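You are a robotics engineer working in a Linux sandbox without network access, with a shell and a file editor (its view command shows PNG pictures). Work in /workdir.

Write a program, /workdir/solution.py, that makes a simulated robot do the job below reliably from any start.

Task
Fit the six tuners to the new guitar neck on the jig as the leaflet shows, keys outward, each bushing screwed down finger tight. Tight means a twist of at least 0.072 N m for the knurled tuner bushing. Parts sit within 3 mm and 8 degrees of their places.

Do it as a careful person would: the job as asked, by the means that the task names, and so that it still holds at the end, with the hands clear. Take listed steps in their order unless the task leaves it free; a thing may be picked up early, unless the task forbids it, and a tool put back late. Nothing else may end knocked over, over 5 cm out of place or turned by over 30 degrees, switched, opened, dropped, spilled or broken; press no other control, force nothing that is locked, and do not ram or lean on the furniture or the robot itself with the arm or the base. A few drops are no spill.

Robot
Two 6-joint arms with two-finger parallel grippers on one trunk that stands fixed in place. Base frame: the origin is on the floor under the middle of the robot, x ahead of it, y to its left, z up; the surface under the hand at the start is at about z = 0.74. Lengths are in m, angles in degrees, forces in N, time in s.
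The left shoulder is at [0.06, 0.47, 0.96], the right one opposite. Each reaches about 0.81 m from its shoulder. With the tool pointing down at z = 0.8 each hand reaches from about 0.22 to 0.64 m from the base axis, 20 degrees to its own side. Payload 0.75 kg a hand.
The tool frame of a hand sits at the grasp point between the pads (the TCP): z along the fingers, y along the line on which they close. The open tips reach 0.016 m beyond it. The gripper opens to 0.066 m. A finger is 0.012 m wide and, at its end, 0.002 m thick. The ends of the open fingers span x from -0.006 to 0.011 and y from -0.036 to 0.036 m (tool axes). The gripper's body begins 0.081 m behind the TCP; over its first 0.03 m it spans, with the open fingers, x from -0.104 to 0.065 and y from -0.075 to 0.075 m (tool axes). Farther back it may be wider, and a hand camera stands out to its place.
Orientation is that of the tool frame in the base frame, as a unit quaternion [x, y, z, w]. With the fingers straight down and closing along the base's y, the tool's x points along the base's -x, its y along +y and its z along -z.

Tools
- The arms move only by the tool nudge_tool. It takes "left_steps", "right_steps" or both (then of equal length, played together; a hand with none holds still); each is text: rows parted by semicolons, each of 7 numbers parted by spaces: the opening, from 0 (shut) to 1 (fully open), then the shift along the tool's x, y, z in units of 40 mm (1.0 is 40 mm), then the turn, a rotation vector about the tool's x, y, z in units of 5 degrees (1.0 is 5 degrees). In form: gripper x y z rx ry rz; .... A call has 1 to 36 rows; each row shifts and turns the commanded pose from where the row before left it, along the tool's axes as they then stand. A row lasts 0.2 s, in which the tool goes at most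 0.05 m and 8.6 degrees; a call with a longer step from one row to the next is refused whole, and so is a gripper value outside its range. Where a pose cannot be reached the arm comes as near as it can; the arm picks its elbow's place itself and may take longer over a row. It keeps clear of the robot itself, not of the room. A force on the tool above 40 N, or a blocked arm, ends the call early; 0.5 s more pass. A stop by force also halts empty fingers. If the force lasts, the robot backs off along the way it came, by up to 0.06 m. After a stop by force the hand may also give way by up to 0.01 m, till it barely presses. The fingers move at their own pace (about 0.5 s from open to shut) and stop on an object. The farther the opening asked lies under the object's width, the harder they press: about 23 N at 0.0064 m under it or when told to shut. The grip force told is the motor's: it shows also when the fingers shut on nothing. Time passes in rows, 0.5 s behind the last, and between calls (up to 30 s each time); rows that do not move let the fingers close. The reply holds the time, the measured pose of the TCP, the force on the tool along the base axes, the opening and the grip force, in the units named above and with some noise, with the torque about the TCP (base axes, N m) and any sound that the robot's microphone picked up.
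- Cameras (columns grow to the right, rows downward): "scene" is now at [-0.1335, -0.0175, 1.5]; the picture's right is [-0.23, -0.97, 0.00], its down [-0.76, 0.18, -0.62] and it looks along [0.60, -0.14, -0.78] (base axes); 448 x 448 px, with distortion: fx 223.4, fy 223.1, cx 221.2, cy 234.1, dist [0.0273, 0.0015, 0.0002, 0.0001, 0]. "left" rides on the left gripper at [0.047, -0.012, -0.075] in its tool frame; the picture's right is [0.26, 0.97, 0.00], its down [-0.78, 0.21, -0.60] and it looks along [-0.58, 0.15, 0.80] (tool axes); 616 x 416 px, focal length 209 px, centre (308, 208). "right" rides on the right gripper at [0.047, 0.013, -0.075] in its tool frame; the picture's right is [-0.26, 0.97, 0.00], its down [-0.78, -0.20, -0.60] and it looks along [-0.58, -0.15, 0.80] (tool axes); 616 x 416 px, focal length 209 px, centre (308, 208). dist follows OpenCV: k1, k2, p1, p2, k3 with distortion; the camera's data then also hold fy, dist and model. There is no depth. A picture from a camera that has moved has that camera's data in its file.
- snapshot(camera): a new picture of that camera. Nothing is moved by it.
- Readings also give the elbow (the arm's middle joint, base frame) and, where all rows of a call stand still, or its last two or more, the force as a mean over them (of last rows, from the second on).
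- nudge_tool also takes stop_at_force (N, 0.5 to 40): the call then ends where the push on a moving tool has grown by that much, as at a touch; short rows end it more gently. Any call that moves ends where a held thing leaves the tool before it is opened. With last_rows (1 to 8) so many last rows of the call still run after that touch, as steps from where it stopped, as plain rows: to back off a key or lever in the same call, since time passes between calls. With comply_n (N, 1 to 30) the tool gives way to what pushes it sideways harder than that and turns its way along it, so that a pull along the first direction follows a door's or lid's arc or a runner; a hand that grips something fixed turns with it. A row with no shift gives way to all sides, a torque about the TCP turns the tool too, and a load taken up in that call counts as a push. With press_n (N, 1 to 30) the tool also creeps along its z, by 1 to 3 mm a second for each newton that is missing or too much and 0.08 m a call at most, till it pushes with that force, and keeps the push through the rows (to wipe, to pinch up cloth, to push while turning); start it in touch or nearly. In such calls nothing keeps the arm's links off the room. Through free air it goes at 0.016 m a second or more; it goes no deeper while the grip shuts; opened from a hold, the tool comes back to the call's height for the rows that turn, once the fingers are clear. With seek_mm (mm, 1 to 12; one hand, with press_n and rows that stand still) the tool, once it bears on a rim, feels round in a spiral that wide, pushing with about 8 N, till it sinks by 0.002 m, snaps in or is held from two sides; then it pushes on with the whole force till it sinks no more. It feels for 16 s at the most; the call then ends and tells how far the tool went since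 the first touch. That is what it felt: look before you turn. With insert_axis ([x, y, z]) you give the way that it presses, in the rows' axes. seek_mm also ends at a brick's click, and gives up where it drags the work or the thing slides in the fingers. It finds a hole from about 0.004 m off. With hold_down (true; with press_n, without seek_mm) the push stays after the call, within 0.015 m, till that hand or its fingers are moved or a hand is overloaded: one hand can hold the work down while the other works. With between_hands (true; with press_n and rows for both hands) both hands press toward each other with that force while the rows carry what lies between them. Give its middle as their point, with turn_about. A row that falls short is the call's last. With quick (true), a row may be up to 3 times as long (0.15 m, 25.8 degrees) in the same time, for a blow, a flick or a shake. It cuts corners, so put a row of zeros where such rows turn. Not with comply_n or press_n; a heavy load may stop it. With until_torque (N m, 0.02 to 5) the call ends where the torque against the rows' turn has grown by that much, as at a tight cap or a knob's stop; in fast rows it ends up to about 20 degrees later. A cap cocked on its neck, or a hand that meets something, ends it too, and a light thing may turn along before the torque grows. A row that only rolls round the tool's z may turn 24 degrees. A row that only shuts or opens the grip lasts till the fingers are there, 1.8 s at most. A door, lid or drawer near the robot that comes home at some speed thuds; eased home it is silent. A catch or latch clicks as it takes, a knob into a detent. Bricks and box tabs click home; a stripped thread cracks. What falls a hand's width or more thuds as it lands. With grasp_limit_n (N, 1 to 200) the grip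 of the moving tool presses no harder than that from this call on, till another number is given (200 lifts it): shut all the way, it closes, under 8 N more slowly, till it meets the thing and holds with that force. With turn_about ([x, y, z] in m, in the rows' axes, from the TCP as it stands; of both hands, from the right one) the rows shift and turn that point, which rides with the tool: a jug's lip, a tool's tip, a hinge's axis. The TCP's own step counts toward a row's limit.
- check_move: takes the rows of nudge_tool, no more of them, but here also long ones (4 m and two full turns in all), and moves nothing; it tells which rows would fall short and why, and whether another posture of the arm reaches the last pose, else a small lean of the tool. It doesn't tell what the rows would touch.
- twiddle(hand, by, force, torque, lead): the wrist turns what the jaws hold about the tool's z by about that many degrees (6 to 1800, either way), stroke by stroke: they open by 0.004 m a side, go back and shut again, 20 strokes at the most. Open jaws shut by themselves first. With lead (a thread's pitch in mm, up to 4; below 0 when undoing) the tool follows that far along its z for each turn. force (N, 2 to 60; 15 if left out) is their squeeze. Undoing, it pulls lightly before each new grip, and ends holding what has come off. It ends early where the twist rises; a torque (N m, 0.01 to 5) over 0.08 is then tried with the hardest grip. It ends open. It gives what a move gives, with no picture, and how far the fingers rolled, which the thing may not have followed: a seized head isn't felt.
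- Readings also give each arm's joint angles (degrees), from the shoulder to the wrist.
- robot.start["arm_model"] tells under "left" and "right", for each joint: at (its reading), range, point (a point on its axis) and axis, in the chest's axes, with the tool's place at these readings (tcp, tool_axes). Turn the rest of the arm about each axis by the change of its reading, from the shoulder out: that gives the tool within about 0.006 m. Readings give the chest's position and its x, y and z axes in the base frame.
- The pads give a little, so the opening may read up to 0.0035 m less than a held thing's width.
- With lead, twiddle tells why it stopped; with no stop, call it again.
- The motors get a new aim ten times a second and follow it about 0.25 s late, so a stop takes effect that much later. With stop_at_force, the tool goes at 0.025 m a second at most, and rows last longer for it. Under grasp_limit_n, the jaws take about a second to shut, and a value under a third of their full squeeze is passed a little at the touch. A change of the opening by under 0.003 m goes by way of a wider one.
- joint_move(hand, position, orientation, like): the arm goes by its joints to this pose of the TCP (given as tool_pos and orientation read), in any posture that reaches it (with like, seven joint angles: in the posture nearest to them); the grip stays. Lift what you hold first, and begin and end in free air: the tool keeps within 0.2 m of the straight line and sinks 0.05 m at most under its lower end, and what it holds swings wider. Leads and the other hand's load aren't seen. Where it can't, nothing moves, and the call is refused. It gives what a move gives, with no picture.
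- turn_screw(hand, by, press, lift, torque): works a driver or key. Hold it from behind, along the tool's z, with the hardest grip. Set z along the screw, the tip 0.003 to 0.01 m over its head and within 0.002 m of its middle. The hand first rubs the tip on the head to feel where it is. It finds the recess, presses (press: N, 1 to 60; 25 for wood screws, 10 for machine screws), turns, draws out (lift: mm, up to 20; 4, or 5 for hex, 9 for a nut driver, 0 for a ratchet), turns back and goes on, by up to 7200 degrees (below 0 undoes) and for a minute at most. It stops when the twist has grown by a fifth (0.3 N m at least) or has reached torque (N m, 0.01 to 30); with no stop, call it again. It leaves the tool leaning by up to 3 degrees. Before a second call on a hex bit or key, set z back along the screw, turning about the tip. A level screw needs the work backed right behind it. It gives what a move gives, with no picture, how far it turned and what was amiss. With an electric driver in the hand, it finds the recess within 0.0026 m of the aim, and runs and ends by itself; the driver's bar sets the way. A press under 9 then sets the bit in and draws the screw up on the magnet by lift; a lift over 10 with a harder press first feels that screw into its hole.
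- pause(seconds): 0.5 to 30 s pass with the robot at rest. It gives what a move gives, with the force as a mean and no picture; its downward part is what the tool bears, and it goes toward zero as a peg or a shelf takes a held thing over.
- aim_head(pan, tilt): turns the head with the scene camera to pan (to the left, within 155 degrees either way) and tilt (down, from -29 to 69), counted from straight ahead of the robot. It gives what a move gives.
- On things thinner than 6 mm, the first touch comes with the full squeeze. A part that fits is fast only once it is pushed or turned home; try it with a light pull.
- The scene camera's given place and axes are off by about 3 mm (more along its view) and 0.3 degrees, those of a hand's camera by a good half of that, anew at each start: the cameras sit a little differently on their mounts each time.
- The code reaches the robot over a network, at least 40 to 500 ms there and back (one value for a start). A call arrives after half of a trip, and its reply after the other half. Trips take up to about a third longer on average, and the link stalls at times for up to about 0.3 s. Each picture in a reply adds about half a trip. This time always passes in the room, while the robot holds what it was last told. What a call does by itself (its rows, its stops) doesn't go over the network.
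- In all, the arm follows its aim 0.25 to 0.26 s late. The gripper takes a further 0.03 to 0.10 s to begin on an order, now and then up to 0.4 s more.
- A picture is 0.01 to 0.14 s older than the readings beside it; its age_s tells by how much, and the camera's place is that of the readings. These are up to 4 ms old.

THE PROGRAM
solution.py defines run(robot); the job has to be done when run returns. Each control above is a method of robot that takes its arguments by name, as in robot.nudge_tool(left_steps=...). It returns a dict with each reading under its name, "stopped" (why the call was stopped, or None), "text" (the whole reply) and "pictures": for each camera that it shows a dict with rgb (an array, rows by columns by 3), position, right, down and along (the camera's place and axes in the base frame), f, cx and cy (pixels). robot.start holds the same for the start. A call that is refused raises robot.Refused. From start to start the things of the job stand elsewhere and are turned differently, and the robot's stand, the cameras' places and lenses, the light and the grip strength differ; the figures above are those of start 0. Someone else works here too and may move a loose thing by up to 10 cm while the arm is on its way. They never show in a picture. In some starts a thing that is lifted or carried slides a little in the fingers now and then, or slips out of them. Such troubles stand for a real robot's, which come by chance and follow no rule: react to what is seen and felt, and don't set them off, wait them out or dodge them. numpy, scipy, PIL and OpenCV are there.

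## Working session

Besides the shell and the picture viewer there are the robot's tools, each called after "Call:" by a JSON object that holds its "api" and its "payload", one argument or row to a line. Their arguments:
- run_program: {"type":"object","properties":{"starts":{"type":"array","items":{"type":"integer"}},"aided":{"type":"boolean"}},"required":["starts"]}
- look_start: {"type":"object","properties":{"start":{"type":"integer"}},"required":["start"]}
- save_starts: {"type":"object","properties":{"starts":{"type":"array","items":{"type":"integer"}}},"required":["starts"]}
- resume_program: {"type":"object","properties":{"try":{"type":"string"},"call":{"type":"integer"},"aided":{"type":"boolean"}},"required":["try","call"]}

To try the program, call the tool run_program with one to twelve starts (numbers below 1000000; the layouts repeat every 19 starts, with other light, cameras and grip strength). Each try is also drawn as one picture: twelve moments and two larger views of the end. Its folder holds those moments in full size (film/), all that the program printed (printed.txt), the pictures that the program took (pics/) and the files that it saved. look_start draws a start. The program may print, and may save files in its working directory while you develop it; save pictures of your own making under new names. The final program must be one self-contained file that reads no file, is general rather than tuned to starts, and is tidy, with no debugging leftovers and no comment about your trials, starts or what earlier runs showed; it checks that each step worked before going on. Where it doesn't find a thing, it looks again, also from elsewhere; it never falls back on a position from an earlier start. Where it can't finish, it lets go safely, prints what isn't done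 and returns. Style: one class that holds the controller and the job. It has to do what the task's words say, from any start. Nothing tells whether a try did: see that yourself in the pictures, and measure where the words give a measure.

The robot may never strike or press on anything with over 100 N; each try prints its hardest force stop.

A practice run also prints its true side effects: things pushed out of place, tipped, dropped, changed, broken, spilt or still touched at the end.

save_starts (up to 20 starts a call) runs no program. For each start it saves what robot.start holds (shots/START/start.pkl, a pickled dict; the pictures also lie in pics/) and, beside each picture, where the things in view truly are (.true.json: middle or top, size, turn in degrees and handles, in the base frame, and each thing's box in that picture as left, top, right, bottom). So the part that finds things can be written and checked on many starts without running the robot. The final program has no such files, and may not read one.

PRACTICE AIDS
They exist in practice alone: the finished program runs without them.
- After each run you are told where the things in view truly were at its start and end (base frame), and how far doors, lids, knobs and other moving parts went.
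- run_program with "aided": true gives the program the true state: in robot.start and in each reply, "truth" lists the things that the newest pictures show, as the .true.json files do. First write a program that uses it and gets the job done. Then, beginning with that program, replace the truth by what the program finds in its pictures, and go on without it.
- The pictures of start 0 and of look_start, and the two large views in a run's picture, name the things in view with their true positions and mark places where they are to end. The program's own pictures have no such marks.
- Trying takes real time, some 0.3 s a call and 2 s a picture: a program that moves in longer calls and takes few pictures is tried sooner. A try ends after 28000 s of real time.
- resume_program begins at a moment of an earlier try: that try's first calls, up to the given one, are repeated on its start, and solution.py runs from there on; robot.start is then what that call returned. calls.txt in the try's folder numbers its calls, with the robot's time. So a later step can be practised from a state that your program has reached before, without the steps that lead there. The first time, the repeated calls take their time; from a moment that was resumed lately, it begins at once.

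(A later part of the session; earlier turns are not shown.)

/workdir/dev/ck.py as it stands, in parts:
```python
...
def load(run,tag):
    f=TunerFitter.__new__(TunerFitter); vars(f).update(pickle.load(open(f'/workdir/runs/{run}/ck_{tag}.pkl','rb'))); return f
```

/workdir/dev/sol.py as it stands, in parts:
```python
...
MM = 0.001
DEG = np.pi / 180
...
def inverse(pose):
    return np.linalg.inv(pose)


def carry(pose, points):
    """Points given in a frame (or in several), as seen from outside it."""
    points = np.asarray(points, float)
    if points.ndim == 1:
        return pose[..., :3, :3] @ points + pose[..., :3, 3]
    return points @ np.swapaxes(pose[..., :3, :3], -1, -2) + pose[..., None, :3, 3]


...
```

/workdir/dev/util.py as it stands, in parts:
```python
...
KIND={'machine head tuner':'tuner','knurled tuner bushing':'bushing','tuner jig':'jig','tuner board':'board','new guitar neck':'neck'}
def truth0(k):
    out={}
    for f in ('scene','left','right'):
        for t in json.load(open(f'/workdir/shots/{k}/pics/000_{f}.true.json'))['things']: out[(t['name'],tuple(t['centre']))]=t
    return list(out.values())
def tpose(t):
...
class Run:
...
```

```bash
cd /workdir; cat dev/zoom.py; ls runs/021_start39; ls runs/021_start39/pics | head -70 | tr '\n' ' '; grep -n "seated\|insert\|MISHAP" runs/019_start39/log.txt | cut -c1-230
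```

```text
"""zoom.py run cols size half x,y,z|held n np ... : crops round a world point (mm) or the held part."""
from util import *
import sys
R=Run(sys.argv[1]); cols,size,half=int(sys.argv[2]),int(sys.argv[3]),float(sys.argv[4]); ims=[]
for a in sys.argv[6:]:
    n=int(a.rstrip('p')); v=R.view(n)
    if sys.argv[5]=='held' or v.held: c=carry(v.tool,[.0035,0,.022])
    else: c=np.array(sys.argv[5].split(','),float)*MM
    h=half*MM*v.focal/((c-v.pose[:3,3])@v.pose[:3,2]); im=cv2.resize(R.show(n,size/2/h,(project(v,c),h),a.endswith('p')),(size,size))
    cv2.putText(im,a,(4,16),0,.6,(255,255,0),2); ims.append(im)
grid(ims,cols)
calls.txt
ck_bush.pkl
ck_neck.pkl
film
film.png
log.txt
pics
printed.txt
solution.py
views.pkl
328_right.json 328_right.png 331_left.json 331_left.png 334_right.json 334_right.png 340_right.json 340_right.png 341_left.json 341_left.png 343_right.json 343_right.png 344_left.json 344_left.png 346_right.json 346_right.png 347_left.json 347_left.png 352_right.json 352_right.png 353_left.json 353_left.png 355_right.json 355_right.png 356_left.json 356_left.png 359_right.json 359_right.png 360_left.json 360_left.png 362_right.json 362_right.png 363_left.json 363_left.png 369_right.json 369_right.png 370_left.json 370_left.png 372_right.json 372_right.png 373_left.json 373_left.png 378_right.json 378_right.png 379_left.json 379_left.png 381_right.json 381_right.png 382_left.json 382_left.png 383_right.json 383_right.png 384_left.json 384_left.png 399_scene.json 399_scene.png 401_right.json 401_right.png 403_right.json 403_right.png 405_right.json 405_right.png 408_left.json 408_left.png 410_right.json 410_right.png 419_right.json 419_right.png 420_left.json 420_left.png 88:  80  228  483    MISHAP route there is no way to take a tuner to its place
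90:  80  228  483    MISHAP route there is no way to take a tuner to its place
105:  91  247  502   insert left [564 -12 800]/40 0
126: 115  270  533    seated view46 tuner@[565 -14 761]/0 -> [[565 -14 760]/180 0.7002] (0.7 -0.5 -1.3 | -0.3 0.1 0.0) truth [0.582, -0.018, 0.781] yaw -90.0 tilt 0 z [0.761, 0.802]
128: 115  270  533    MISHAP route there is no way to take a tuner to its place
129: 115  270  534    MISHAP route there is no way to take a tuner to its place
130: 115  270  534    MISHAP route there is no way to take a tuner to its place
131: 115  270  534    MISHAP route there is no way to take a tuner to its place
146: 126  285  548   insert left [563 -53 798]/47 1
158: 138  302  572    seated view51 tuner@[565 -57 761]/1 -> [[565 -57 760]/180 0.6397] (0.8 0.0 -0.7 | -0.4 -0.2 -0.1) truth [0.582, -0.06, 0.781] yaw -90.0 tilt 0 z [0.761, 0.802]
160: 138  302  573    MISHAP route there is no way to take a tuner to its place
161: 138  302  573    MISHAP route there is no way to take a tuner to its place
162: 138  302  573    MISHAP route there is no way to take a tuner to its place
163: 138  302  573    MISHAP route there is no way to take a tuner to its place
189: 156  332  611    MISHAP route there is no way to take a tuner to its place
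191: 156  332  612    MISHAP route there is no way to take a tuner to its place
192: 156  332  612    MISHAP route there is no way to take a tuner to its place
206: 166  350  627   insert right [564 -98 800]/20 2
218: 178  364  644    seated view59 tuner@[565 -98 761]/0 -> [[566 -98 761]/180 0.6939] (0.5 -0.3 0.1 | 0.1 0.2 0.6) truth [0.582, -0.102, 0.781] yaw -90.0 tilt 0 z [0.761, 0.801]
236: 188  380  661   insert left [517 -13 799]/27 3
263: 218  410  707    seated view68 tuner@[518 -15 763]/0 -> [[518 -15 760]/179 0.6022] (0.7 -0.4 -1.1 | -0.3 -0.4 -0.4) truth [0.507, -0.018, 0.781] yaw 90.0 tilt 0 z [0.761, 0.802]
281: 231  425  720   insert left [514 -55 798]/40 4
296: 249  444  741    seated view73 tuner@[518 -57 761]/1 -> [[517 -56 761]/179 0.6903] (-0.3 0.1 -0.1 | -0.5 -0.7 -1.1) truth [0.507, -0.059, 0.781] yaw 89.0 tilt 0 z [0.761, 0.802]
298: 249  444  741    MISHAP route there is no way to take a tuner to its place
336: 279  487  783   insert right [519 -97 799]/20 5
347: 289  500  798    seated view81 tuner@[518 -98 760]/1 -> [[519 -98 760]/179 0.6902] (1.3 -0.2 -0.9 | 0.9 0.4 0.5) truth [0.507, -0.102, 0.781] yaw 90.0 tilt 0 z [0.761, 0.802]
```

```bash
cd /workdir/dev; python zoom.py 021_start39 3 520 75 541,-55,780 1 1p 10 12 22 26 2>&1 | tail -3
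```

```text
(no output)
```

View /tmp/m.png

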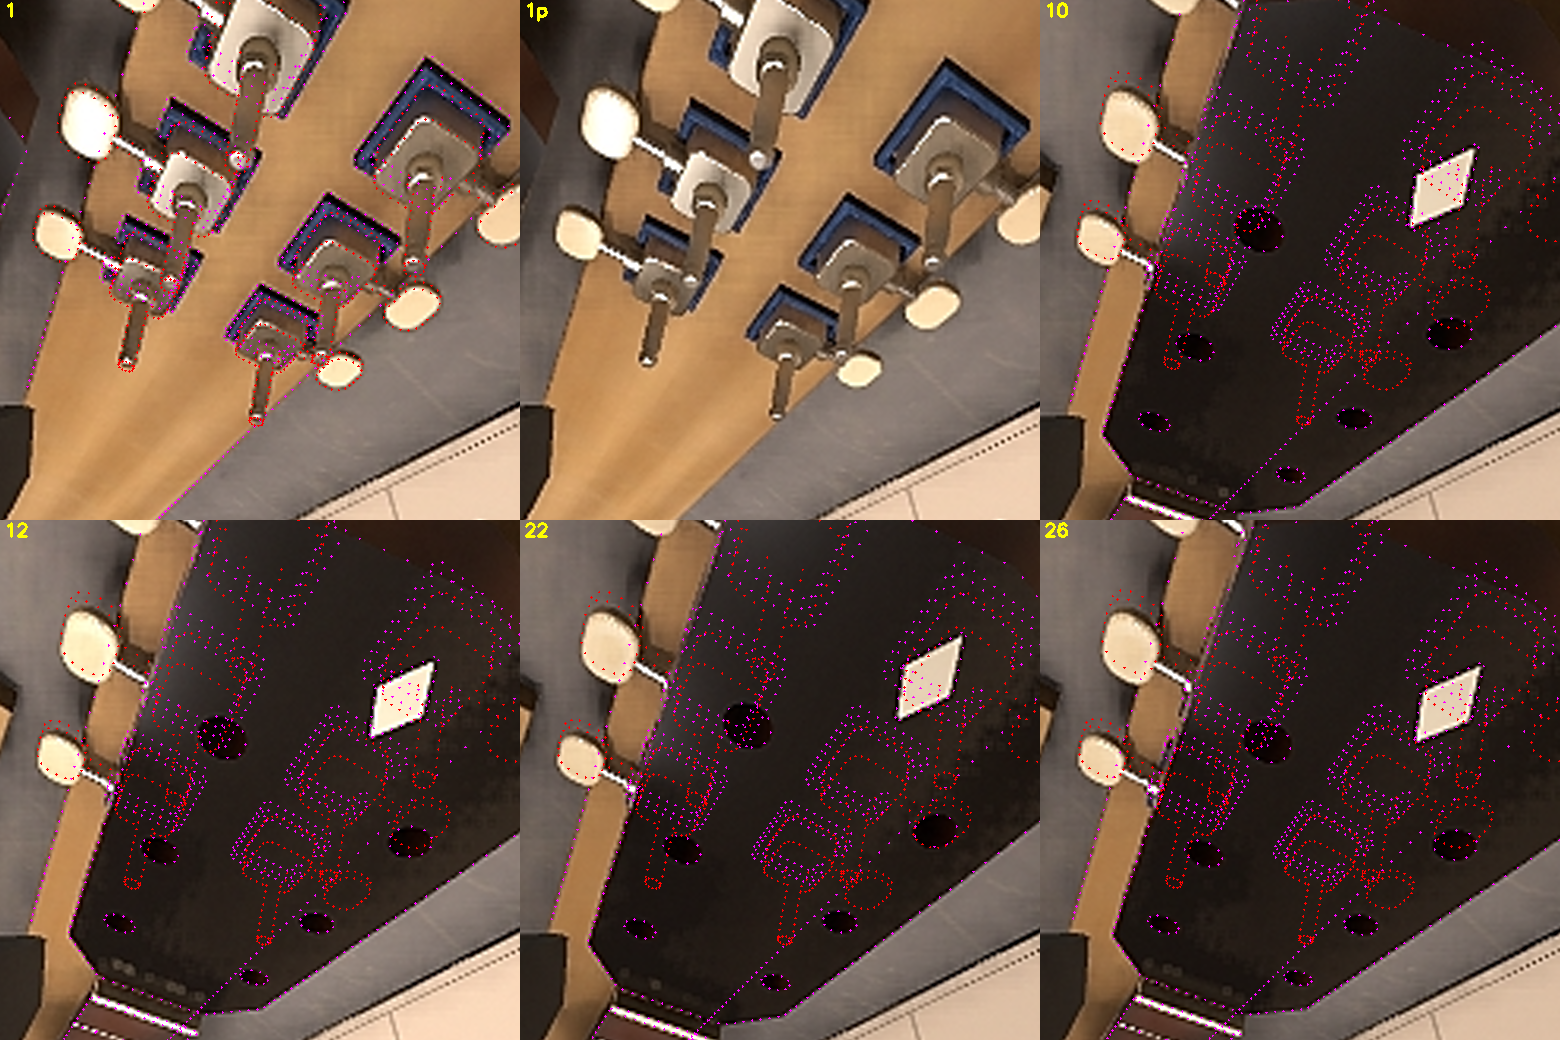

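```bash
cd /workdir/dev; cat util.py | head -60; python - <<'E'
from util import *
R=Run('021_start39')
import pickle
V=pickle.load(open('/workdir/runs/021_start39/views.pkl','rb'))['views']
v0=V[0]
for v in V[:44]:
    if 'marks' in v:
        j=v['marks']['jig']; s=carry(j,[0,.257,0])
        rel=carry(v0['pose']@inverse(v['pose']),s) if v['camera']=='left' else 0*s
        print(v['number'],v['camera'],np.round(s/MM,1),'%.2f'%(np.arctan2(j[1,0],j[0,0])/DEG),np.round(v['pose'][:3,3]/MM,1),np.round(rel/MM,1),{k:round(a,2) for k,a in v['agreement'].items()})
E
```

```text
from sol import *
import sol,pickle,json,time
np.set_printoptions(precision=3,suppress=True,linewidth=200)
KIND={'machine head tuner':'tuner','knurled tuner bushing':'bushing','tuner jig':'jig','tuner board':'board','new guitar neck':'neck'}
def truth0(k):
    out={}
    for f in ('scene','left','right'):
        for t in json.load(open(f'/workdir/shots/{k}/pics/000_{f}.true.json'))['things']: out[(t['name'],tuple(t['centre']))]=t
    return list(out.values())
def tpose(t):
    k=KIND[t['name']]; R=about(2,(t['yaw']+90)*DEG); c=np.array(t['centre'],float)
    if k in('jig','board'):
        if R[1,1]<0: R=R@about(2,np.pi)
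        return frame(R,[c[0],c[1],TABLE])
    if k=='neck':
        if R[1,1]<0: R=R@about(2,np.pi)
        return frame(R,c+R@[0,.2703,0]+[0,0,t['foot_top_z'][0]-c[2]])
    if k=='tuner': return frame(R,c-R@[.0135,0,0]+[0,0,t['foot_top_z'][0]-c[2]])
    return frame(R,[c[0],c[1],t['foot_top_z'][0]])
def fmt(s): return '(%s mm | %s deg)'%(' '.join('%.1f'%(x/MM) for x in s[:3]),' '.join('%.2f'%(x/DEG) for x in s[3:]))
def draw(view,items,scale=2,crop=None):
    im=cv2.resize(view.image.clip(0,255).astype(np.uint8),None,fx=scale,fy=scale,interpolation=cv2.INTER_CUBIC)
    for body,pose,col in items:
        e=outline(body,carry(inverse(pose),view.pose[:3,3])); px=project(view,carry(pose,e.points)); ok=shows(view,px) if col!=(0,255,255) else shows(view,px,0*view.hidden)
        for u in (px[ok]+.5)*scale-.5: cv2.circle(im,(int(u[0]*8),int(u[1]*8)),6,col,-1,shift=3)
    if crop is not None:
        c,h=crop; x,y=((np.array(c)+.5)*scale).astype(int); h=int(h*scale)
        im=cv2.copyMakeBorder(im,2*h,2*h,2*h,2*h,cv2.BORDER_CONSTANT); x=np.clip(x,-h,im.shape[1]-3*h); y=np.clip(y,-h,im.shape[0]-3*h); im=im[y+h:y+3*h,x+h:x+3*h]
    return im
def grid(ims,cols,out='/tmp/m.png'):
    h=max(i.shape[0] for i in ims);w=max(i.shape[1] for i in ims)
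    W=np.zeros((h*((len(ims)+cols-1)//cols),w*cols,3),np.uint8)
    for k,i in enumerate(ims): W[k//cols*h:k//cols*h+i.shape[0],k%cols*w:k%cols*w+i.shape[1]]=i
    cv2.imwrite(out,W[...,::-1])
class Fake:
    def __init__(s,start): s.start=start; s.now=start
    def snapshot(s,camera): return s.now
import glob
class Run:
    def __init__(s,run):
        s.D=pickle.load(open(f'/workdir/runs/{run}/views.pkl','rb')); s.views={v['number']:v for v in s.D['views']}; s.replies=s.D['replies']
        s.files=sorted((f for f in glob.glob(f'/workdir/runs/{run}/pics/*.png') if not f.split('/')[-1].startswith('000')),key=lambda f:int(f.split('/')[-1].split('_')[0]))
        s.files=s.files[len(s.files)-len(s.views):] if len(s.files)>len(s.views) else s.files
    def view(s,n,grow=4):
        d=s.views[n]; im=cv2.imread(s.files[n-1])[...,::-1].astype(np.float32)
        v=Record(image=im,hidden=np.zeros(im.shape[:2],np.uint8),**d)
        if v.camera in HANDS: v.fingers=finger_shape(v.width); paint(v.hidden,v,v.fingers.blocks,v.tool,1,grow=grow)
        return v
    def show(s,n,scale=2,crop=None,plain=False):
        v=s.view(n); items=[]
        if not plain and hasattr(v,'marks'):
            items=[(SHAPES[k],p,(255,0,255)) for k,p in v.marks.items()]+[(SHAPES[k],p,(0,255,0) if i in v.held else (255,0,0)) for i,(k,p,seat) in enumerate(v.parts)]
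        im=draw(v,items,scale,crop); cv2.putText(im,str(n),(4,16),0,.6,(255,255,0),2); return im
1 left [541.2 -13.6 740. ] 0.05 [487.8  96.8 930.9] [541.2 -13.6 740. ] {'fingers': 0.95, 'jig': 0.82, 'neck': 0.74}
2 right [541.3 -13.7 740. ] 0.05 [ 379.2 -414.2  904.2] [ 0. -0.  0.] {'fingers': 0.86, 'board': 0.93, 'jig': 0.83, 'neck': 0.74}
4 left [541.7 -15.  740. ] -0.16 [490.   95.3 931.6] [539.3 -13.2 739.2] {'fingers': 0.89, 'jig': 0.81, 'neck': 0.86}
6 left [542.1 -15.3 740. ] -0.20 [490.7  94.9 931.7] [539.1 -13.3 739.1] {'fingers': 0.89, 'jig': 0.81, 'neck': 0.88}
8 left [541.8 -10.6 740. ] 0.16 [491.   95.2 931.6] [538.3  -8.9 739.1] {'fingers': 0.94, 'neck': 0.75, 'jig': 0.76}
10 left [541.9 -10.5 740. ] 0.17 [491.2  95.6 931.5] [538.1  -9.  739.2] {'fingers': 0.95, 'neck': 0.73, 'jig': 0.99}
12 left [542.  -10.5 740. ] 0.18 [491.3  95.6 931.4] [538.1  -9.  739.3] {'fingers': 0.94, 'neck': 0.71, 'jig': 0.99}
14 left [542.  -10.4 740. ] 0.18 [491.3  95.8 931.2] [538.   -9.1 739.4] {'fingers': 0.95, 'neck': 0.77, 'jig': 0.99}
16 left [542.1 -10.4 740. ] 0.15 [491.3  95.8 931.1] [538.1  -9.1 739.5] {'fingers': 0.95, 'neck': 0.72, 'jig': 0.95}
18 left [542.  -10.3 740. ] 0.15 [491.4  95.8 931. ] [537.9  -9.1 739.7] {'fingers': 0.94, 'neck': 0.76, 'jig': 0.99}
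20 left [542.1 -10.2 740. ] 0.15 [491.4  95.9 930.7] [538.   -9.  739.8] {'fingers': 0.94, 'neck': 0.74, 'jig': 0.99}
22 left [542.1 -10.1 740. ] 0.14 [491.4  96.1 930.4] [537.9  -9.  740.1] {'fingers': 0.94, 'neck': 0.76, 'jig': 0.98}
26 left [542.2  -9.7 740. ] 0.14 [491.6  96.  930.1] [537.9  -8.5 740.4] {'fingers': 0.92, 'neck': 0.71, 'jig': 0.96}
27 scene [542.2  -9.7 740. ] 0.14 [-129.7    3.6 1502.6] [ 0. -0.  0.] {}
28 right [542.3  -9.6 740. ] 0.11 [ 364.6 -300.2 1122.7] [ 0. -0.  0.] {'fingers': 0.89, 'neck': 0.84, 'jig': 0.85, 'board': 0.99}
29 right [541.7 -15.2 740. ] -0.15 [ 397.7 -133.3  983.9] [ 0. -0.  0.] {'fingers': 0.9, 'jig': 0.75, 'neck': 0.77, 'board': 1.0}
30 right [541.8 -14.9 740. ] -0.05 [ 352.  -476.   984.1] [ 0. -0.  0.] {'fingers': 0.96, 'neck': 0.74, 'jig': 0.99}
31 left [542.5 -14.9 740. ] -0.07 [488.2  94.2 933.8] [542.7 -12.5 737.3] {'fingers': 0.96, 'jig': 0.84, 'neck': 0.89}
32 right [542.6 -15.  740. ] -0.10 [ 381.2 -418.4  904.6] [ 0. -0.  0.] {'fingers': 0.92, 'board': 0.89, 'jig': 0.88, 'neck': 0.8}
34 left [542.7 -15.  740. ] -0.13 [489.8  93.6 934.6] [540.8 -11.7 736.2] {'fingers': 0.88, 'jig': 0.82, 'neck': 0.88}
36 left [542.7 -15.  740. ] -0.14 [490.1  93.5 934.8] [540.6 -11.7 736.2] {'fingers': 0.87, 'jig': 0.82, 'neck': 0.9}
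38 left [542.8 -15.  740. ] -0.10 [490.4  93.6 934.6] [540.4 -11.7 736.3] {'fingers': 0.93, 'neck': 0.71, 'jig': 0.89}
40 left [542.9 -14.9 740. ] -0.08 [490.6  93.9 934.4] [540.2 -11.8 736.5] {'fingers': 0.95, 'neck': 0.74, 'jig': 0.94}
42 left [542.8 -14.9 740. ] -0.07 [490.8  93.9 934. ] [540.1 -11.7 736.8] {'fingers': 0.94, 'jig': 0.97, 'neck': 0.74}
44 left [542.7 -14.9 740. ] -0.06 [490.8  93.9 933.8] [540.  -11.8 737. ] {'fingers': 0.93, 'jig': 0.95, 'neck': 0.72}
```

```bash
cd /workdir; for r in 020_start42 021_start39; do grep "stroke\|seated\| ! " runs/$r/log.txt | sed 's/  */ /g; s/stroke //; s/-> \[[^]]*\]//; s/view[0-9]* bushing[^>]*> \[[^]]*\][^ ]* *//' | cut -c1-150 | tail -n +2 | head -56; done; cat runs/020_start42/printed.txt | head; tail -3 runs/020_start42/calls.txt | cut -c1-300
```

```text
 340 613 434 stroke_arc  40 deg, lean 48
 342 615 436 seated bushing@[615 -11 786]/0 view32 /180 fit 0.84 (0.1 0.2 2.5 | 0.0 0.3 0.0) truth [0.618, -0.01, 0.789] yaw -3.0 tilt 0 z [0.782, 0.7
 348 627 446 right  deg 40 tq [0.29, -0.05, 0.11] F [-14.4, -16.0, 5.7] w 14.0/18 start [0.5 0.5 0. ] end [ 0.8 -0.8 -0.3]
 353 636 455 right  deg 40 tq [0.29, -0.09, 0.12] F [-13.5, -13.8, 5.3] w 14.2/19 start [ 0.9 0.2 -0.6] end [ 0.8 -0.8 -0.7]
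 358 646 464 right  deg 40 tq [0.2, -0.06, 0.1] F [-14.2, -14.6, 5.2] w 13.8/20 start [ 0.8 0.8 -0.9] end [ 0.8 -0.9 -0.6]
 363 656 474 right  deg 40 tq [0.3, -0.04, 0.13] F [-14.9, -16.4, 6.1] w 13.7/19 start [ 0.4 0.4 -0.4] end [ 1.4 -0.3 -0.2]
 368 666 487 right  deg 40 tq [0.36, -0.1, 0.14] F [-14.2, -16.5, 5.4] w 14.1/18 start [ 0.5 0.8 -0.2] end [ 1.6 -0.5 -0.3]
 373 676 497 right  deg 40 tq [0.32, -0.07, 0.09] F [-14.0, -14.6, 4.9] w 14.2/18 start [0.9 0.9 0.3] end [ 1.5 -0.4 0.4]
 378 685 508 right  deg 40 tq [0.34, -0.04, 0.09] F [-12.9, -14.8, 4.5] w 14.3/19 start [ 0.7 0.6 -0.1] end [ 1.2 -0.4 -0. ]
 380 686 510 seated bushing@[615 -11 786]/0 view33 /180 fit 0.88 (0.2 0.1 2.3 | 0.1 0.0 0.0) truth [0.618, -0.01, 0.789] yaw 81.0 tilt 0 z [0.781, 0.7
 386 698 524 right  deg 40 tq [0.27, -0.06, 0.1] F [-13.4, -14.4, 5.0] w 14.0/18 start [0.8 1.2 0.7] end [1.1 0.5 0.9]
 391 707 535 right  deg 40 tq [0.33, -0.1, 0.09] F [-12.6, -13.5, 4.2] w 13.9/19 start [1.4 1.7 2.3] end [2. 0.3 2.6]
 396 716 549 right  deg 40 tq [0.33, -0.07, 0.17] F [-9.2, -10.1, 2.9] w 14.1/19 start [ 0.7 0.9 -0.2] end [0.9 0.1 0.2]
 401 726 563 right  deg 40 tq [0.18, -0.22, 0.22] F [-14.0, -15.9, 5.5] w 13.7/19 start [1.1 1.2 1.2] end [1. 0.4 1.5]
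 406 735 575 right  deg 40 tq [0.35, -0.08, 0.12] F [-12.4, -12.9, 4.4] w 13.7/20 start [0.8 1. 0.2] end [ 1. -0.2 0.5]
 411 746 588 right  deg 40 tq [0.26, -0.07, 0.11] F [-12.6, -15.4, 4.2] w 13.7/19 start [ 0.7 0.7 -0.5] end [ 0.5 -0.1 -0.3]
 416 756 603 right  deg 40 tq [0.28, -0.05, 0.11] F [-13.6, -14.7, 5.0] w 14.0/18 start [ 0.5 -0.1 0.1] end [ 0.8 0. -0. ]
 418 757 606 seated bushing@[615 -11 786]/0 view34 /180 fit 0.75 (0.2 0.2 1.5 | -0.0 0.2 0.0) truth [0.618, -0.01, 0.788] yaw 166.0 tilt 0 z [0.78, 0.
 424 769 621 right  deg 40 tq [0.27, -0.11, 0.07] F [-12.5, -14.1, 4.9] w 14.4/18 start [0.8 1.3 1. ] end [ 1.2 -0. 1.4]
 429 779 634 right  deg 40 tq [0.22, -0.03, 0.1] F [-12.9, -13.7, 4.4] w 14.1/18 start [0.5 1.2 0.2] end [0.9 0.1 0.5]
 434 788 646 right  deg 40 tq [0.31, -0.04, 0.1] F [-12.9, -15.0, 5.0] w 13.9/19 start [0.8 1.2 0.4] end [ 1.5 -0.2 0.7]
 439 797 659 right  deg 40 tq [0.3, -0.09, 0.12] F [-13.3, -14.5, 5.3] w 14.2/18 start [0.6 1.2 1. ] end [1.5 0. 1. ]
 444 807 671 right  deg 40 tq [0.32, -0.1, 0.16] F [-13.8, -14.9, 5.4] w 13.9/19 start [0.6 0.4 0.2] end [ 0.9 -0.1 0.6]
 449 816 682 right  deg 40 tq [0.27, -0.08, 0.11] F [-11.3, -13.6, 4.6] w 13.9/19 start [0.6 1.3 0. ] end [ 0.9 -0.5 0.6]
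 454 826 693 right  deg 40 tq [0.29, -0.06, 0.14] F [-14.4, -15.1, 4.2] w 13.8/20 start [ 0.9 0.7 -0.9] end [ 0.8 0.2 -0.7]
 456 827 695 seated bushing@[615 -11 786]/0 view35 /180 fit 0.81 (0.1 0.3 0.6 | -0.1 0.1 0.0) truth [0.618, -0.01, 0.787] yaw -109.0 tilt 0 z [0.78, 0
 462 839 711 right  deg 40 tq [0.25, -0.07, 0.11] F [-13.6, -14.2, 5.8] w 14.2/19 start [0.6 0.6 0.1] end [0.7 0.1 0.2]
 467 848 724 right  deg 40 tq [0.28, -0.12, 0.11] F [-12.6, -14.2, 4.3] w 14.2/18 start [ 0.8 0.8 -0.3] end [ 0.5 -0.1 0.1]
 472 858 738 right  deg 40 tq [0.21, -0.11, 0.12] F [-14.0, -14.3, 5.6] w 14.3/18 start [ 0.1 0.9 -0. ] end [ 0.7 0.3 -0.1]
 477 868 753 right  deg 40 tq [0.34, -0.1, 0.1] F [-11.6, -13.9, 3.1] w 14.1/19 start [0.8 1.1 0.3] end [ 0. -0.4 0.7]
 482 877 768 right  deg 40 tq [0.12, 0.08, -0.01] F [-6.8, -8.7, 4.1] w 14.1/19 start [0.2 0.7 0.9] end [0.8 0.1 1.1]
 487 887 782 right  deg 40 tq [0.33, -0.09, 0.18] F [-9.5, -12.0, 3.4] w 13.6/20 start [0.6 0.9 1. ] end [1.3 0.3 0.9]
 492 898 795 right  deg 40 tq [0.33, -0.07, 0.23] F [-13.7, -16.8, 6.6] w 14.2/20 start [1. 1. 0.3] end [0.8 0. 0.4]
 494 899 798 seated bushing@[615 -11 786]/0 view36 /180 fit 0.74 (0.2 0.2 -0.1 | -0.1 0.3 0.0) truth [0.618, -0.01, 0.786] yaw -10.0 tilt 0 z [0.779, 
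 500 912 813 right  deg 40 tq [0.16, -0.14, 0.18] F [-11.7, -12.4, 4.6] w 14.5/20 start [ 0.3 0.3 -0.7] end [ 0.4 0.3 -0.8]
 505 921 823 right  deg 40 tq [0.33, -0.06, 0.14] F [-14.2, -15.0, 5.1] w 14.2/18 start [ 0.3 0.7 -0.5] end [-0.1 0.1 -0.5]
 510 931 834 right  deg 40 tq [0.27, -0.04, 0.13] F [-15.8, -16.5, 6.5] w 14.3/18 start [ 0.2 0.6 -0.3] end [ 0.1 0.1 -0.6]
 515 940 844 right  deg 40 tq [0.29, -0.05, 0.18] F [-14.4, -15.8, 6.9] w 14.1/19 start [0.8 1.8 1.3] end [0.7 0.2 0.6]
 520 950 855 right  deg 40 tq [0.37, -0.1, 0.2] F [-13.0, -15.4, 3.9] w 14.0/18 start [-0.1 0.4 -0.6] end [-0. 0.1 -0.4]
 525 960 867 right  deg 40 tq [0.35, -0.07, 0.25] F [-14.7, -15.9, 5.0] w 14.1/18 start [ 0.2 0.8 -0. ] end [-0.1 0.3 0. ]
 530 970 880 right  deg 40 tq [0.31, -0.08, 0.17] F [-14.1, -17.4, 4.8] w 14.4/17 start [0.4 1.6 0.4] end [0.2 0.1 0. ]
 532 971 884 seated bushing@[615 -11 786]/0 view37 /180 fit 0.73 (0.2 0.3 -0.2 | -0.2 0.3 0.0) truth [0.618, -0.01, 0.786] yaw -16.0 tilt 0 z [0.779, 
 538 984 900 right  deg 40 tq [0.27, -0.14, 0.22] F [-12.9, -15.0, 5.3] w 13.9/18 start [0.9 1.6 1.9] end [1. 0.9 1.2]
 543 994 917 right  deg 40 tq [0.33, -0.13, 0.13] F [-12.1, -15.1, 4.5] w 14.2/18 start [0.5 0.8 0.6] end [0.8 0.3 0.3]
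 548 1004 931 right  deg 39 tq [0.25, -0.04, 0.2] F [-14.5, -16.4, 5.9] w 14.2/18 start [1.1 0.5 0.4] end [0.5 0. 0.2]
 553 1014 945 right  deg 40 tq [0.3, -0.06, 0.17] F [-15.8, -16.1, 6.3] w 13.9/20 start [0.8 0.9 0.5] end [0.6 0.3 0.6]
 558 1024 962 right  deg 40 tq [0.31, -0.06, 0.17] F [-15.6, -16.2, 6.3] w 14.1/18 start [0.7 1.3 0.1] end [0.2 0.3 0.4]
 563 1034 976 right  deg 40 tq [0.3, -0.07, 0.14] F [-11.3, -13.4, 5.7] w 13.9/18 start [1. 1.1 1.5] end [1.3 0.4 1. ]
 568 1043 992 right  deg 40 tq [0.3, -0.07, 0.14] F [-14.8, -15.9, 7.2] w 14.2/18 start [0.9 1.2 0.4] end [ 0.5 0.4 -0. ]
 570 1045 995 seated bushing@[615 -11 786]/0 view38 /180 fit 0.76 (0.3 0.2 -0.0 | -0.1 -0.0 0.0) truth [0.618, -0.01, 0.786] yaw -18.0 tilt 0 z [0.779
 576 1057 1010 right  deg 40 tq [0.29, -0.05, 0.19] F [-13.0, -15.9, 4.6] w 14.3/18 start [ 0.4 0.9 -0.4] end [-0.4 0.1 -0.6]
 581 1067 1023 right  deg 40 tq [0.26, -0.06, 0.17] F [-13.7, -15.8, 4.4] w 14.0/18 start [ 0.3 0.4 -0.2] end [-0.3 -0.3 -0.4]
 586 1077 1036 right  deg 40 tq [0.23, -0.09, 0.18] F [-15.9, -16.5, 6.6] w 14.1/18 start [0.1 1. 0.6] end [0.2 0.1 0. ]
 591 1087 1048 right  deg 40 tq [0.32, -0.06, 0.2] F [-15.6, -16.2, 5.0] w 14.0/17 start [ 0.4 0.5 -1. ] end [-0.2 0.1 -0.8]
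 596 1097 1058 right  deg 40 tq [0.22, -0.01, 0.18] F [-15.3, -15.8, 5.1] w 13.8/17 start [ 0.1 0.2 -0.8] end [ 0.8 0.5 -0.8]
 601 1107 1071 right  deg 40 tq [0.28, -0.04, 0.1] F [-14.0, -16.0, 5.8] w 14.1/18 start [ 0.3 0.6 -0.6] end [-0.6 0. -0.7]
 444 685 517 stroke_arc  70 deg, lean 37
 446 687 519 seated bushing@[566 -56 786]/0 view60 /180 fit 0.82 (-0.1 0.1 2.8 | 0.2 0.3 -0.0) truth [0.569, -0.06, 0.789] yaw 136.0 tilt 0 z [0.782, 
 452 702 535 right  deg 70 tq [0.18, 0.04, 0.05] F [-11.9, -12.9, 2.4] w 14.2/19 start [-0.5 -1.2 -2.2] end [ 0.7 -0. -1.8]
 457 715 549 right  deg 70 tq [0.23, -0.01, 0.06] F [-11.5, -12.9, 4.4] w 13.9/18 start [ 0.5 -0.4 -1.3] end [ 0.6 -0. -1.1]
 462 727 562 right  deg 70 tq [0.34, -0.03, 0.14] F [-11.6, -12.6, 3.4] w 14.3/18 start [-0. -0.3 -1.6] end [ 0.3 -0.4 -1.4]
 467 739 578 right  deg 70 tq [0.28, 0.0, 0.04] F [-11.3, -13.8, 1.9] w 14.2/18 start [ 0. -0.8 -2.4] end [-0. -0.2 -2. ]
 472 752 600 right  deg 70 tq [0.29, -0.02, 0.06] F [-10.1, -12.8, 3.2] w 14.2/19 start [ 0.1 -0.3 0. ] end [ 0.2 -0.4 -0.2]
 474 753 602 seated bushing@[566 -56 786]/0 view61 /180 fit 0.89 (0.0 -0.2 2.0 | 0.3 0.1 -0.0) truth [0.569, -0.06, 0.788] yaw 145.0 tilt 0 z [0.781, 
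 480 767 619 right  deg 70 tq [0.2, 0.06, 0.09] F [-13.2, -14.2, 3.2] w 14.4/18 start [-0.2 -0.6 -1.5] end [-0. -0.3 -1.8]
 485 780 636 right  deg 70 tq [0.22, -0.01, 0.07] F [-10.9, -12.2, 4.1] w 14.2/19 start [-0.1 -0.5 -2.2] end [-0.2 -0.3 -2.1]
 490 793 663 right  deg 70 tq [0.26, 0.02, 0.03] F [-12.0, -13.4, 3.3] w 14.4/18 start [-0.2 -0.5 -1.1] end [ 0.1 -0.2 -1.5]
 495 806 684 right  deg 70 tq [0.29, -0.03, 0.08] F [-9.4, -10.9, 2.6] w 14.0/18 start [-0.3 0. -1.6] end [-0.2 -0.3 -1.3]
 500 818 704 right  deg 70 tq [0.25, -0.01, 0.03] F [-11.7, -12.9, 2.9] w 14.4/18 start [-0.3 -0.6 -1.3] end [ 0. -0.3 -1.5]
 502 819 707 seated bushing@[566 -56 786]/0 view62 /180 fit 0.85 (-0.1 -0.1 1.1 | 0.1 0.1 -0.0) truth [0.569, -0.06, 0.788] yaw 158.0 tilt 0 z [0.78, 
 508 833 731 right  deg 70 tq [0.31, -0.06, 0.06] F [-10.4, -12.5, 2.0] w 14.4/18 start [-0.2 -0.6 -1.8] end [-0.4 0. -1.7]
 513 846 750 right  deg 70 tq [0.23, -0.01, 0.06] F [-10.4, -12.4, 3.7] w 14.1/18 start [0.3 0. 0.1] end [ 0.7 0.1 -0.4]
 518 858 770 right  deg 70 tq [0.29, 0.0, 0.08] F [-10.0, -12.7, 2.3] w 14.0/17 start [ 0.3 0.1 -1.4] end [ 0.2 0.1 -1.3]
 523 871 794 right  deg 70 tq [0.25, 0.04, 0.03] F [-10.5, -13.1, 3.4] w 14.0/18 start [-0.2 -0.5 -0.8] end [ 0. 0. -0.9]
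 528 883 811 right  deg 70 tq [0.25, 0.05, 0.07] F [-12.0, -13.9, 4.3] w 14.3/18 start [-0.5 -0.1 -0.6] end [ 0.3 0.1 -1. ]
 530 884 813 seated bushing@[566 -56 786]/0 view63 /180 fit 0.73 (-0.1 -0.5 0.1 | 0.3 -0.0 -0.0) truth [0.569, -0.06, 0.787] yaw 173.0 tilt 0 z [0.779
 536 900 832 right  deg 70 tq [0.21, -0.06, 0.13] F [-10.9, -12.4, 3.3] w 14.4/18 start [-0.2 0.1 -0.3] end [ 0.7 -0.3 -0.7]
 541 914 846 right  deg 70 tq [0.26, 0.0, 0.14] F [-11.1, -13.4, 3.4] w 14.3/19 start [-0.1 0.1 -0.3] end [ 0.6 -0. -0.4]
 546 927 864 right  deg 70 tq [0.34, -0.04, 0.19] F [-9.1, -13.8, 3.8] w 14.1/20 start [ 0.3 -0.1 -0.6] end [ 1.1 -0.2 -0.6]
 551 940 878 right  deg 70 tq [0.27, 0.0, 0.17] F [-11.0, -13.2, 4.8] w 13.8/20 start [-0.1 0.4 -0.4] end [ 1.2 -0.2 -0.5]
 556 952 892 right  deg 69 tq [0.27, 0.02, 0.13] F [-10.5, -11.6, 3.5] w 14.5/19 start [ 0.2 0.1 -0.6] end [ 0.6 -0. -0.6]
 558 954 893 seated bushing@[566 -56 786]/0 view64 /179 fit 0.80 (0.0 -0.6 -0.1 | 0.3 -0.4 0.0) truth [0.569, -0.06, 0.786] yaw 111.0 tilt 0 z [0.779,
 564 969 909 right  deg 70 tq [0.24, -0.05, 0.22] F [-10.6, -13.6, 3.4] w 14.4/19 start [-0.4 0.2 -0.4] end [ 0.9 -0. -0.5]
 569 983 927 right  deg 70 tq [0.26, 0.02, 0.2] F [-11.5, -12.5, 4.5] w 14.3/19 start [-0.3 -0. -0.3] end [ 1.1 -0.3 -0.6]
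 574 997 945 right  deg 69 tq [0.28, 0.01, 0.24] F [-9.5, -13.0, 4.0] w 14.0/18 start [-0.4 0.7 -0.3] end [-0.2 -0.2 -0.6]
 579 1010 962 right  deg 70 tq [0.24, -0.01, 0.14] F [-8.9, -11.8, 3.2] w 14.1/18 start [-0.6 0.5 -0.2] end [ 0.6 -0.1 -0.3]
 584 1024 979 right  deg 70 tq [0.26, 0.03, 0.11] F [-9.7, -11.6, 5.2] w 14.2/18 start [-0.2 0.2 -0.6] end [ 0.9 -0. -0.3]
 586 1025 983 seated bushing@[566 -56 786]/0 view65 /179 fit 0.78 (-0.1 -0.5 0.2 | 0.2 -0.5 0.0) truth [0.569, -0.06, 0.786] yaw 108.0 tilt 0 z [0.779
 592 1038 998 right  deg 69 tq [0.26, 0.03, 0.11] F [-10.8, -12.5, 4.7] w 14.1/18 start [-0.2 0.2 -0.6] end [ 1.2 -0.4 -1. ]
 597 1052 1014 right  deg 69 tq [0.23, -0.03, 0.19] F [-10.8, -13.1, 3.5] w 14.4/18 start [-0. 0. -0.6] end [ 1.3 -0.4 -0.9]
 602 1064 1027 right  deg 70 tq [0.27, -0.01, 0.15] F [-10.5, -11.5, 3.2] w 14.0/18 start [ 0.1 0.7 -0.3] end [ 1.2 -0.5 -0.8]
 607 1078 1045 right  deg 70 tq [0.31, -0.03, 0.18] F [-9.5, -13.1, 3.1] w 14.2/20 start [-0.1 0.3 -0.4] end [ 0.9 -0.5 -0.9]
 612 1091 1060 right  deg 70 tq [0.26, -0.03, 0.17] F [-10.0, -11.9, 2.8] w 14.3/21 start [ 0.2 0.5 -0.7] end [ 0.7 -0.5 -0.8]
605 1115.6 s nudge_tool
606 1117.0 s nudge_tool
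607 1118.2 s nudge_tool
```

```bash
cd /workdir; grep -h " grip .* 0 -> " runs/019_*/log.txt | awk '{print $NF}' | sort -n | awk '{a[NR]=$1} END{print a[1],a[int(NR/10)],a[int(NR/2)],a[int(NR*.9)],a[NR]}'; for r in runs/019_*; do echo -n "$r "; grep -h " grip .* 0 -> " $r/log.txt | awk '{s+=$NF;n++} END{print s/n}'; done; grep -i "yaw" runs/016_start7/log.txt | grep -vi "seated" | sed 's/  */ /g' | cut -c1-200 | tail -32;  grep -i "yaw" runs/017_start7/log.txt | sed 's/  */ /g' | cut -c1-200 | tail -24
```

```text
20.7 21.7 32.8 33.3 33.8
runs/019_start38 32.8833
runs/019_start39 32.8875
runs/019_start40 32.8375
runs/019_start41 32.9455
runs/019_start42 32.95
runs/019_start43 33.0375
runs/019_start44 33.1
runs/019_start46 27.0571
runs/019_start47 32.8857
runs/019_start49 21
runs/019_start52 22.0714
runs/019_start54 33.0714
```

```bash
cd /workdir; for r in 015 016 017; do echo == $r; grep -v "arrive\|look \|park\| grip " runs/${r}_start7/log.txt | sed 's/  */ /g' | cut -c1-190 | tail -22; done; ls dev/x*.py; for k in 49 52 46; do grep -h " grip .* 0 -> " runs/019_start$k/log.txt | head -2; done
```

```text
== 015
 317 498.9 [36.72 43.85 71. 2.61 65.08 -5.3 ] (2.3 1.4 4.3 | -0.9 -1.2 165.1)
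 325 511.8 STROKE 0 0.0145 12.6 -0.039 -0.059/-0.60 0.020/-0.52 0.020/-0.39 -0.031/-0.39 ([0.472, -0.152, 0.789], 139.0, 1, [0.782, 0.797]) z-0.8 [14.3, 10.5, 0.5]
 333 528.4 STROKE 1 0.0144 12.3 -0.050 -0.010/-0.71 -0.080/-0.48 -0.040/-0.25 0.021/-0.24 ([0.471, -0.152, 0.789], 19.0, 0, [0.781, 0.796]) z-1.3 [10.4, 6.8, -1.2]
 341 544.0 STROKE 2 0.0143 12.5 -0.010 -0.019/-0.20 -0.009/-0.07 -0.010/-0.51 0.012/-0.46 ([0.471, -0.152, 0.789], -101.0, 1, [0.781, 0.796]) z-1.7 [12.5, 8.1, -1.3]
 349 559.7 STROKE 3 0.0147 11.8 0.010 -0.100/-0.39 -0.000/-0.06 0.050/-0.21 0.030/-0.07 ([0.471, -0.152, 0.788], 140.0, 0, [0.781, 0.796]) z-2.5 [11.4, 8.4, -1.0]
 357 576.6 STROKE 4 0.014 12.2 -0.010 0.071/-0.39 -0.040/-0.35 0.020/0.01 -0.081/-0.53 ([0.471, -0.152, 0.788], 21.0, 0, [0.78, 0.795]) z-2.7 [17.6, 12.0, 0.2]
 365 592.7 STROKE 5 0.0144 12.2 -0.030 -0.020/-0.48 -0.031/-0.34 0.020/0.15 -0.111/-0.25 ([0.471, -0.152, 0.788], -100.0, 1, [0.78, 0.795]) z-3.7 [17.9, 13.2, -0.2]
 373 608.5 STROKE 6 0.0143 12.4 -0.020 0.049/-0.08 -0.079/-0.53 -0.061/-0.63 -0.061/-0.19 ([0.471, -0.152, 0.787], 141.0, 0, [0.78, 0.795]) z-3.3 [18.6, 13.6, 0.5]
 381 624.7 STROKE 7 0.014 16.2 0.069 -0.100/-0.28 0.051/-0.32 -0.101/-0.38 -0.110/-0.69 ([0.471, -0.152, 0.787], 20.0, 0, [0.779, 0.794]) z-4.0 [17.4, 11.6, -0.5]
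 389 641.1 STROKE 8 0.0143 12.7 -0.050 0.010/-0.37 0.000/-0.31 -0.001/-0.55 -0.011/-0.33 ([0.471, -0.152, 0.787], -100.0, 0, [0.779, 0.794]) z-4.4 [18.9, 13.2, -0.3]
 397 657.8 STROKE 9 0.0147 12.4 0.030 -0.110/-0.47 -0.110/-0.61 -0.122/-0.54 -0.130/-0.80 ([0.471, -0.152, 0.787], -132.0, 0, [0.779, 0.794]) z-3.2 [14.4, 9.9, 0.4]
 405 674.4 STROKE 10 0.0146 12.3 -0.040 -0.149/-0.57 -0.060/-0.81 -0.140/-0.73 -0.170/-0.99 ([0.471, -0.152, 0.786], -134.0, 0, [0.779, 0.794]) z-4.6 [16.8, 12.3, -1.0]
 413 690.5 STROKE 11 0.0143 12.2 -0.050 -0.159/-0.76 -0.060/-0.60 -0.160/-0.51 -0.141/-0.74 ([0.471, -0.152, 0.787], -135.0, 0, [0.779, 0.794]) z-4.5 [15.2, 9.9, -1.1]
 421 707.6 STROKE 12 0.0143 12.5 -0.041 -0.189/-0.66 -0.060/-0.40 -0.140/-0.30 -0.150/-0.62 ([0.471, -0.152, 0.786], -136.0, 0, [0.779, 0.794]) z-4.3 [18.2, 12.0, -1.1]
 429 724.5 STROKE 13 0.0143 13.0 -0.020 -0.030/-0.76 -0.111/-0.60 -0.100/-0.48 -0.080/-0.78 ([0.471, -0.152, 0.787], -137.0, 0, [0.779, 0.794]) z-3.6 [6.4, 4.3, -7.1]
 437 740.9 STROKE 14 0.0143 12.2 -0.070 -0.190/-0.86 -0.160/-0.80 -0.100/-0.88 -0.189/-0.88 ([0.471, -0.152, 0.786], -138.0, 0, [0.779, 0.794]) z-4.5 [16.5, 12.5, -0.3]
 445 756.9 STROKE 15 0.0146 12.3 -0.030 -0.110/-0.86 -0.010/-0.80 -0.069/-0.48 -0.150/-0.87 ([0.471, -0.152, 0.786], -139.0, 0, [0.779, 0.794]) z-4.1 [17.8, 12.3, -1.1]
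 453 773.2 STROKE 16 0.0142 12.6 -0.060 -0.149/-1.06 -0.060/-0.30 -0.101/-0.88 -0.130/-1.08 ([0.472, -0.152, 0.787], -139.0, 1, [0.78, 0.795]) z-2.8 [12.8, 8.5, -4.9]
 461 790.2 STROKE 17 0.0144 12.6 0.030 -0.150/-0.56 -0.030/-0.69 -0.060/-0.58 -0.111/-0.60 ([0.472, -0.152, 0.787], -140.0, 0, [0.779, 0.794]) z-3.5 [2.0, 1.2, -4.4]
== 016
 367 562.8 TRY [ 0.87 -1.3 ] [ 0.6 -1.85 27.41] [ 0.7 -1.5 24.58] [ 0.35 -0.8 16.73] [ 0.24 -0.83 16.36]
 373 570.0 TRY [0.88 1.23] [ 1.4 0.93 27.34] [-0.06 0.88 23.85] [ 1.37 0.73 18.22] [ 1.13 0.6 16.97]
 375 571.2 measure_grip right view2 1 -> 0.7071 pinch [ 3.4 0.2 12.5] axis [ -5.9 0.9 -99.8]
 375 571.2 ([0.469, -0.148, 0.813], -103.0, 5, [0.805, 0.821])
 380 578.2 TRY [-0.12 -0.6 ] [-0.26 -0.19 27.12] [-0.7 0.19 23.72] [ 0.13 -0.17 17.45] [ 0.1 -0.1 16.88]
 386 585.4 TRY [ 1.47 -0.54] [ 1.23 -0.38 26.76] [ 0.61 -0.3 23.74] [ 0.45 -0.16 16.56] [ 0.39 -0.23 16.07]
 392 592.7 TRY [-0.52 1.01] [-0.4 0.96 27.33] [-0.9 0.74 23.86] [ 0.66 1.73 23.01] [ 0.51 0.02 16.72]
 398 599.9 TRY [ 0.32 -0.9 ] [ 0. -0.93 26.89] [-0.13 -0.8 23.48] [ 0.41 -0.34 17.77] [ 0.16 -0.5 16.93]
 404 607.4 TRY [1.24 0.41] [ 1.3 0.98 27.07] [ 1.08 1.1 23.7 ] [ 1.8 0.63 20.14] [ 1.47 0.3 16.75]
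 410 614.6 TRY [-1.2 -0.23] [-0.85 -0.69 26.47] [-0.73 -0.04 24.26] [ 0.43 -0.17 18.53] [ 0.23 -0.27 17.7 ]
 412 615.8 measure_grip right view3 1 -> 0.6538 pinch [ 3.4 0.2 12.7] axis [ -1.3 0.1 -100. ]
 412 615.8 ([0.47, -0.152, 0.816], -102.0, 8, [0.807, 0.825])
 417 623.0 TRY [ 0.83 -0.72] [ 1.39 -0.62 27.18] [ 0.29 -0.98 23.7 ] [ 1.01 -0.2 17.47] [ 1.05 -0.06 16.96]
 425 632.6 TRY [0.35 0.8 ] [ 0.18 1.04 28.04] [ 0.18 1.22 24.65] [ 1.21 0.37 17.85] [ 0.96 0.41 17.14]
 431 639.9 TRY [-0.62 -1.53] [-0.53 -1.69 27.7 ] [-1.32 -1.85 24.2 ] [ 0.59 -0.65 24.1 ] [ 0.62 -0. 18.55]
 437 647.3 TRY [ 0.99 -0.22] [ 0.71 -0.29 27.06] [ 0.3 -0.23 23.3 ] [ 1.18 0.15 16.94] [ 0.85 0.12 15.77]
 443 654.7 TRY [-0.5 0.33] [-0.38 0.02 27.07] [-0.79 0.46 24.06] [ 0.77 0.26 17.66] [ 0.75 0.24 17.39]
 449 662.1 TRY [ 0.75 -1.86] [ 1.38 -1.92 27.17] [ 0.34 -1.47 24.13] [ 1. -0.25 17.89] [ 0.74 -0.36 17.37]
 451 663.3 measure_grip right view4 1 -> 0.6884 pinch [ 3.5 0.1 12.5] axis [ 2.3 0.1 -100. ]
 451 663.3 ([0.469, -0.153, 0.814], -102.0, 8, [0.806, 0.823])
 458 672.7 TRY [0.7 0.22] [ 0.72 0.35 27.51] [ 0.04 0.41 23.65] [ 1.47 0.69 17.74] [ 1.28 0.6 16.79]
 464 679.9 TRY [-0.65 -0.64] [-0.81 -0.35 26.94] [-1.11 -0.01 24.42] [ 0.44 0.71 24.02] [ 0.91 0.33 18.4 ]
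== 017
 329 696.1 STROKE 15 0.0145 12.4 0.069 -0.099 -0.050 -0.029 -0.009 -0.008 -0.008 ([0.47, -0.152, 0.786], -138.0, 0, [0.779, 0.794]) [0.456, -0.151, 0.781] 87.0 0
 340 717.0 STROKE 20 0.0143 17.8 0.089 -0.187 -0.067 -0.138 -0.098 -0.068 -0.098 ([0.47, -0.152, 0.786], -139.0, 0, [0.779, 0.794]) [0.456, -0.151, 0.781] 86.0 0
 351 736.4 STROKE 20 0.0141 19.8 -0.030 -0.179 -0.108 -0.137 -0.117 -0.127 -0.088 ([0.47, -0.152, 0.786], -140.0, 0, [0.779, 0.794]) [0.456, -0.151, 0.781] 86.0 0
 362 755.6 STROKE 26 0.0141 25.4 0.069 -0.159 -0.138 -0.205 -0.156 -0.196 -0.116 ([0.47, -0.152, 0.786], -141.0, 0, [0.779, 0.794]) [0.457, -0.151, 0.781] 86.0 0
 373 775.9 STROKE 26 0.0139 25.6 0.109 -0.179 -0.124 -0.079 -0.039 -0.050 -0.080 ([0.469, -0.153, 0.786], -144.0, 0, [0.779, 0.794]) [0.455, -0.152, 0.781] 87.0 0
 384 796.1 STROKE 32 0.014 32.5 0.049 -0.228 -0.189 -0.060 -0.069 -0.080 -0.060 ([0.468, -0.153, 0.786], -148.0, 0, [0.779, 0.794]) [0.454, -0.152, 0.781] 87.0 0
 395 816.0 STROKE 32 0.0139 32.8 0.079 -0.201 -0.258 -0.090 -0.120 -0.040 -0.040 ([0.468, -0.153, 0.786], -149.0, 0, [0.779, 0.794]) [0.455, -0.152, 0.781] 87.0 0
 406 835.6 STROKE 200 0.014 32.8 0.099 -0.150 -0.239 -0.121 -0.141 -0.112 -0.082 ([0.468, -0.153, 0.786], -150.0, 0, [0.779, 0.794]) [0.455, -0.152, 0.781] 87.0 0
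 417 854.8 STROKE 200 0.0139 32.5 0.050 -0.261 -0.308 -0.268 -0.188 -0.178 -0.198 ([0.469, -0.153, 0.786], -152.0, 0, [0.779, 0.794]) [0.456, -0.152, 0.781] 86.0 0
 428 874.7 STROKE 200 0.014 33.0 0.088 -0.168 -0.229 -0.100 -0.100 -0.041 -0.061 ([0.469, -0.153, 0.786], -153.0, 0, [0.779, 0.794]) [0.456, -0.152, 0.781] 86.0 0
dev/x1.py
dev/x10.py
dev/x11.py
dev/x2.py
dev/x3.py
dev/x4.py
dev/x5.py
dev/x6.py
dev/x7.py
dev/x8.py
dev/x9.py
  81  178  383    grip left 0 -> True width 4.8 force 21.0
 108  208  428    grip left 0 -> True width 4.8 force 20.7
  83  216  446    grip left 0 -> True width 4.7 force 22.2
 104  243  484    grip left 0 -> True width 4.7 force 22.3
  81  221  449    grip left 0 -> True width 4.9 force 27.2
 104  255  498    grip left 0 -> True width 4.4 force 26.9
```

```bash
cd /workdir/dev; cat ck.py; python - <<'E'
from util import *
import os
print(sorted(os.listdir('/workdir/shots'),key=lambda s:int(s) if s.isdigit() else -1))
for k in range(19):
    T=truth0(k); j=[t for t in T if t['name']=='tuner jig'][0]; b=[t for t in T if t['name']=='tuner board'][0]
    print(k,'jig',j['centre'][:2],'odd:',[(KIND[t['name']][0],t['tilt'],np.round(carry(inverse(tpose(b)),t['centre'])/MM).astype(int).tolist()) for t in T if KIND.get(t['name']) in('tuner','bushing') and t['tilt']>6])
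E
```

```text
from util import *
def load(run,tag):
    f=TunerFitter.__new__(TunerFitter); vars(f).update(pickle.load(open(f'/workdir/runs/{run}/ck_{tag}.pkl','rb'))); return f
['0', '1', '2', '3', '4', '5', '6', '7', '8', '9', '10', '11', '12', '13', '14', '15', '16', '17', '18']
0 jig [0.545, -0.275] odd: [('b', 90, [-135, 98, 7])]
1 jig [0.545, -0.275] odd: []
2 jig [0.545, -0.275] odd: [('t', 25, [-32, 112, 24]), ('t', 16, [143, -75, 26])]
3 jig [0.545, -0.275] odd: [('t', 106, [48, 132, 8]), ('t', 37, [-37, 109, 23])]Traceback (most recent call last):
  File "<stdin>", line 5, in <module>
IndexError: list index out of range
```

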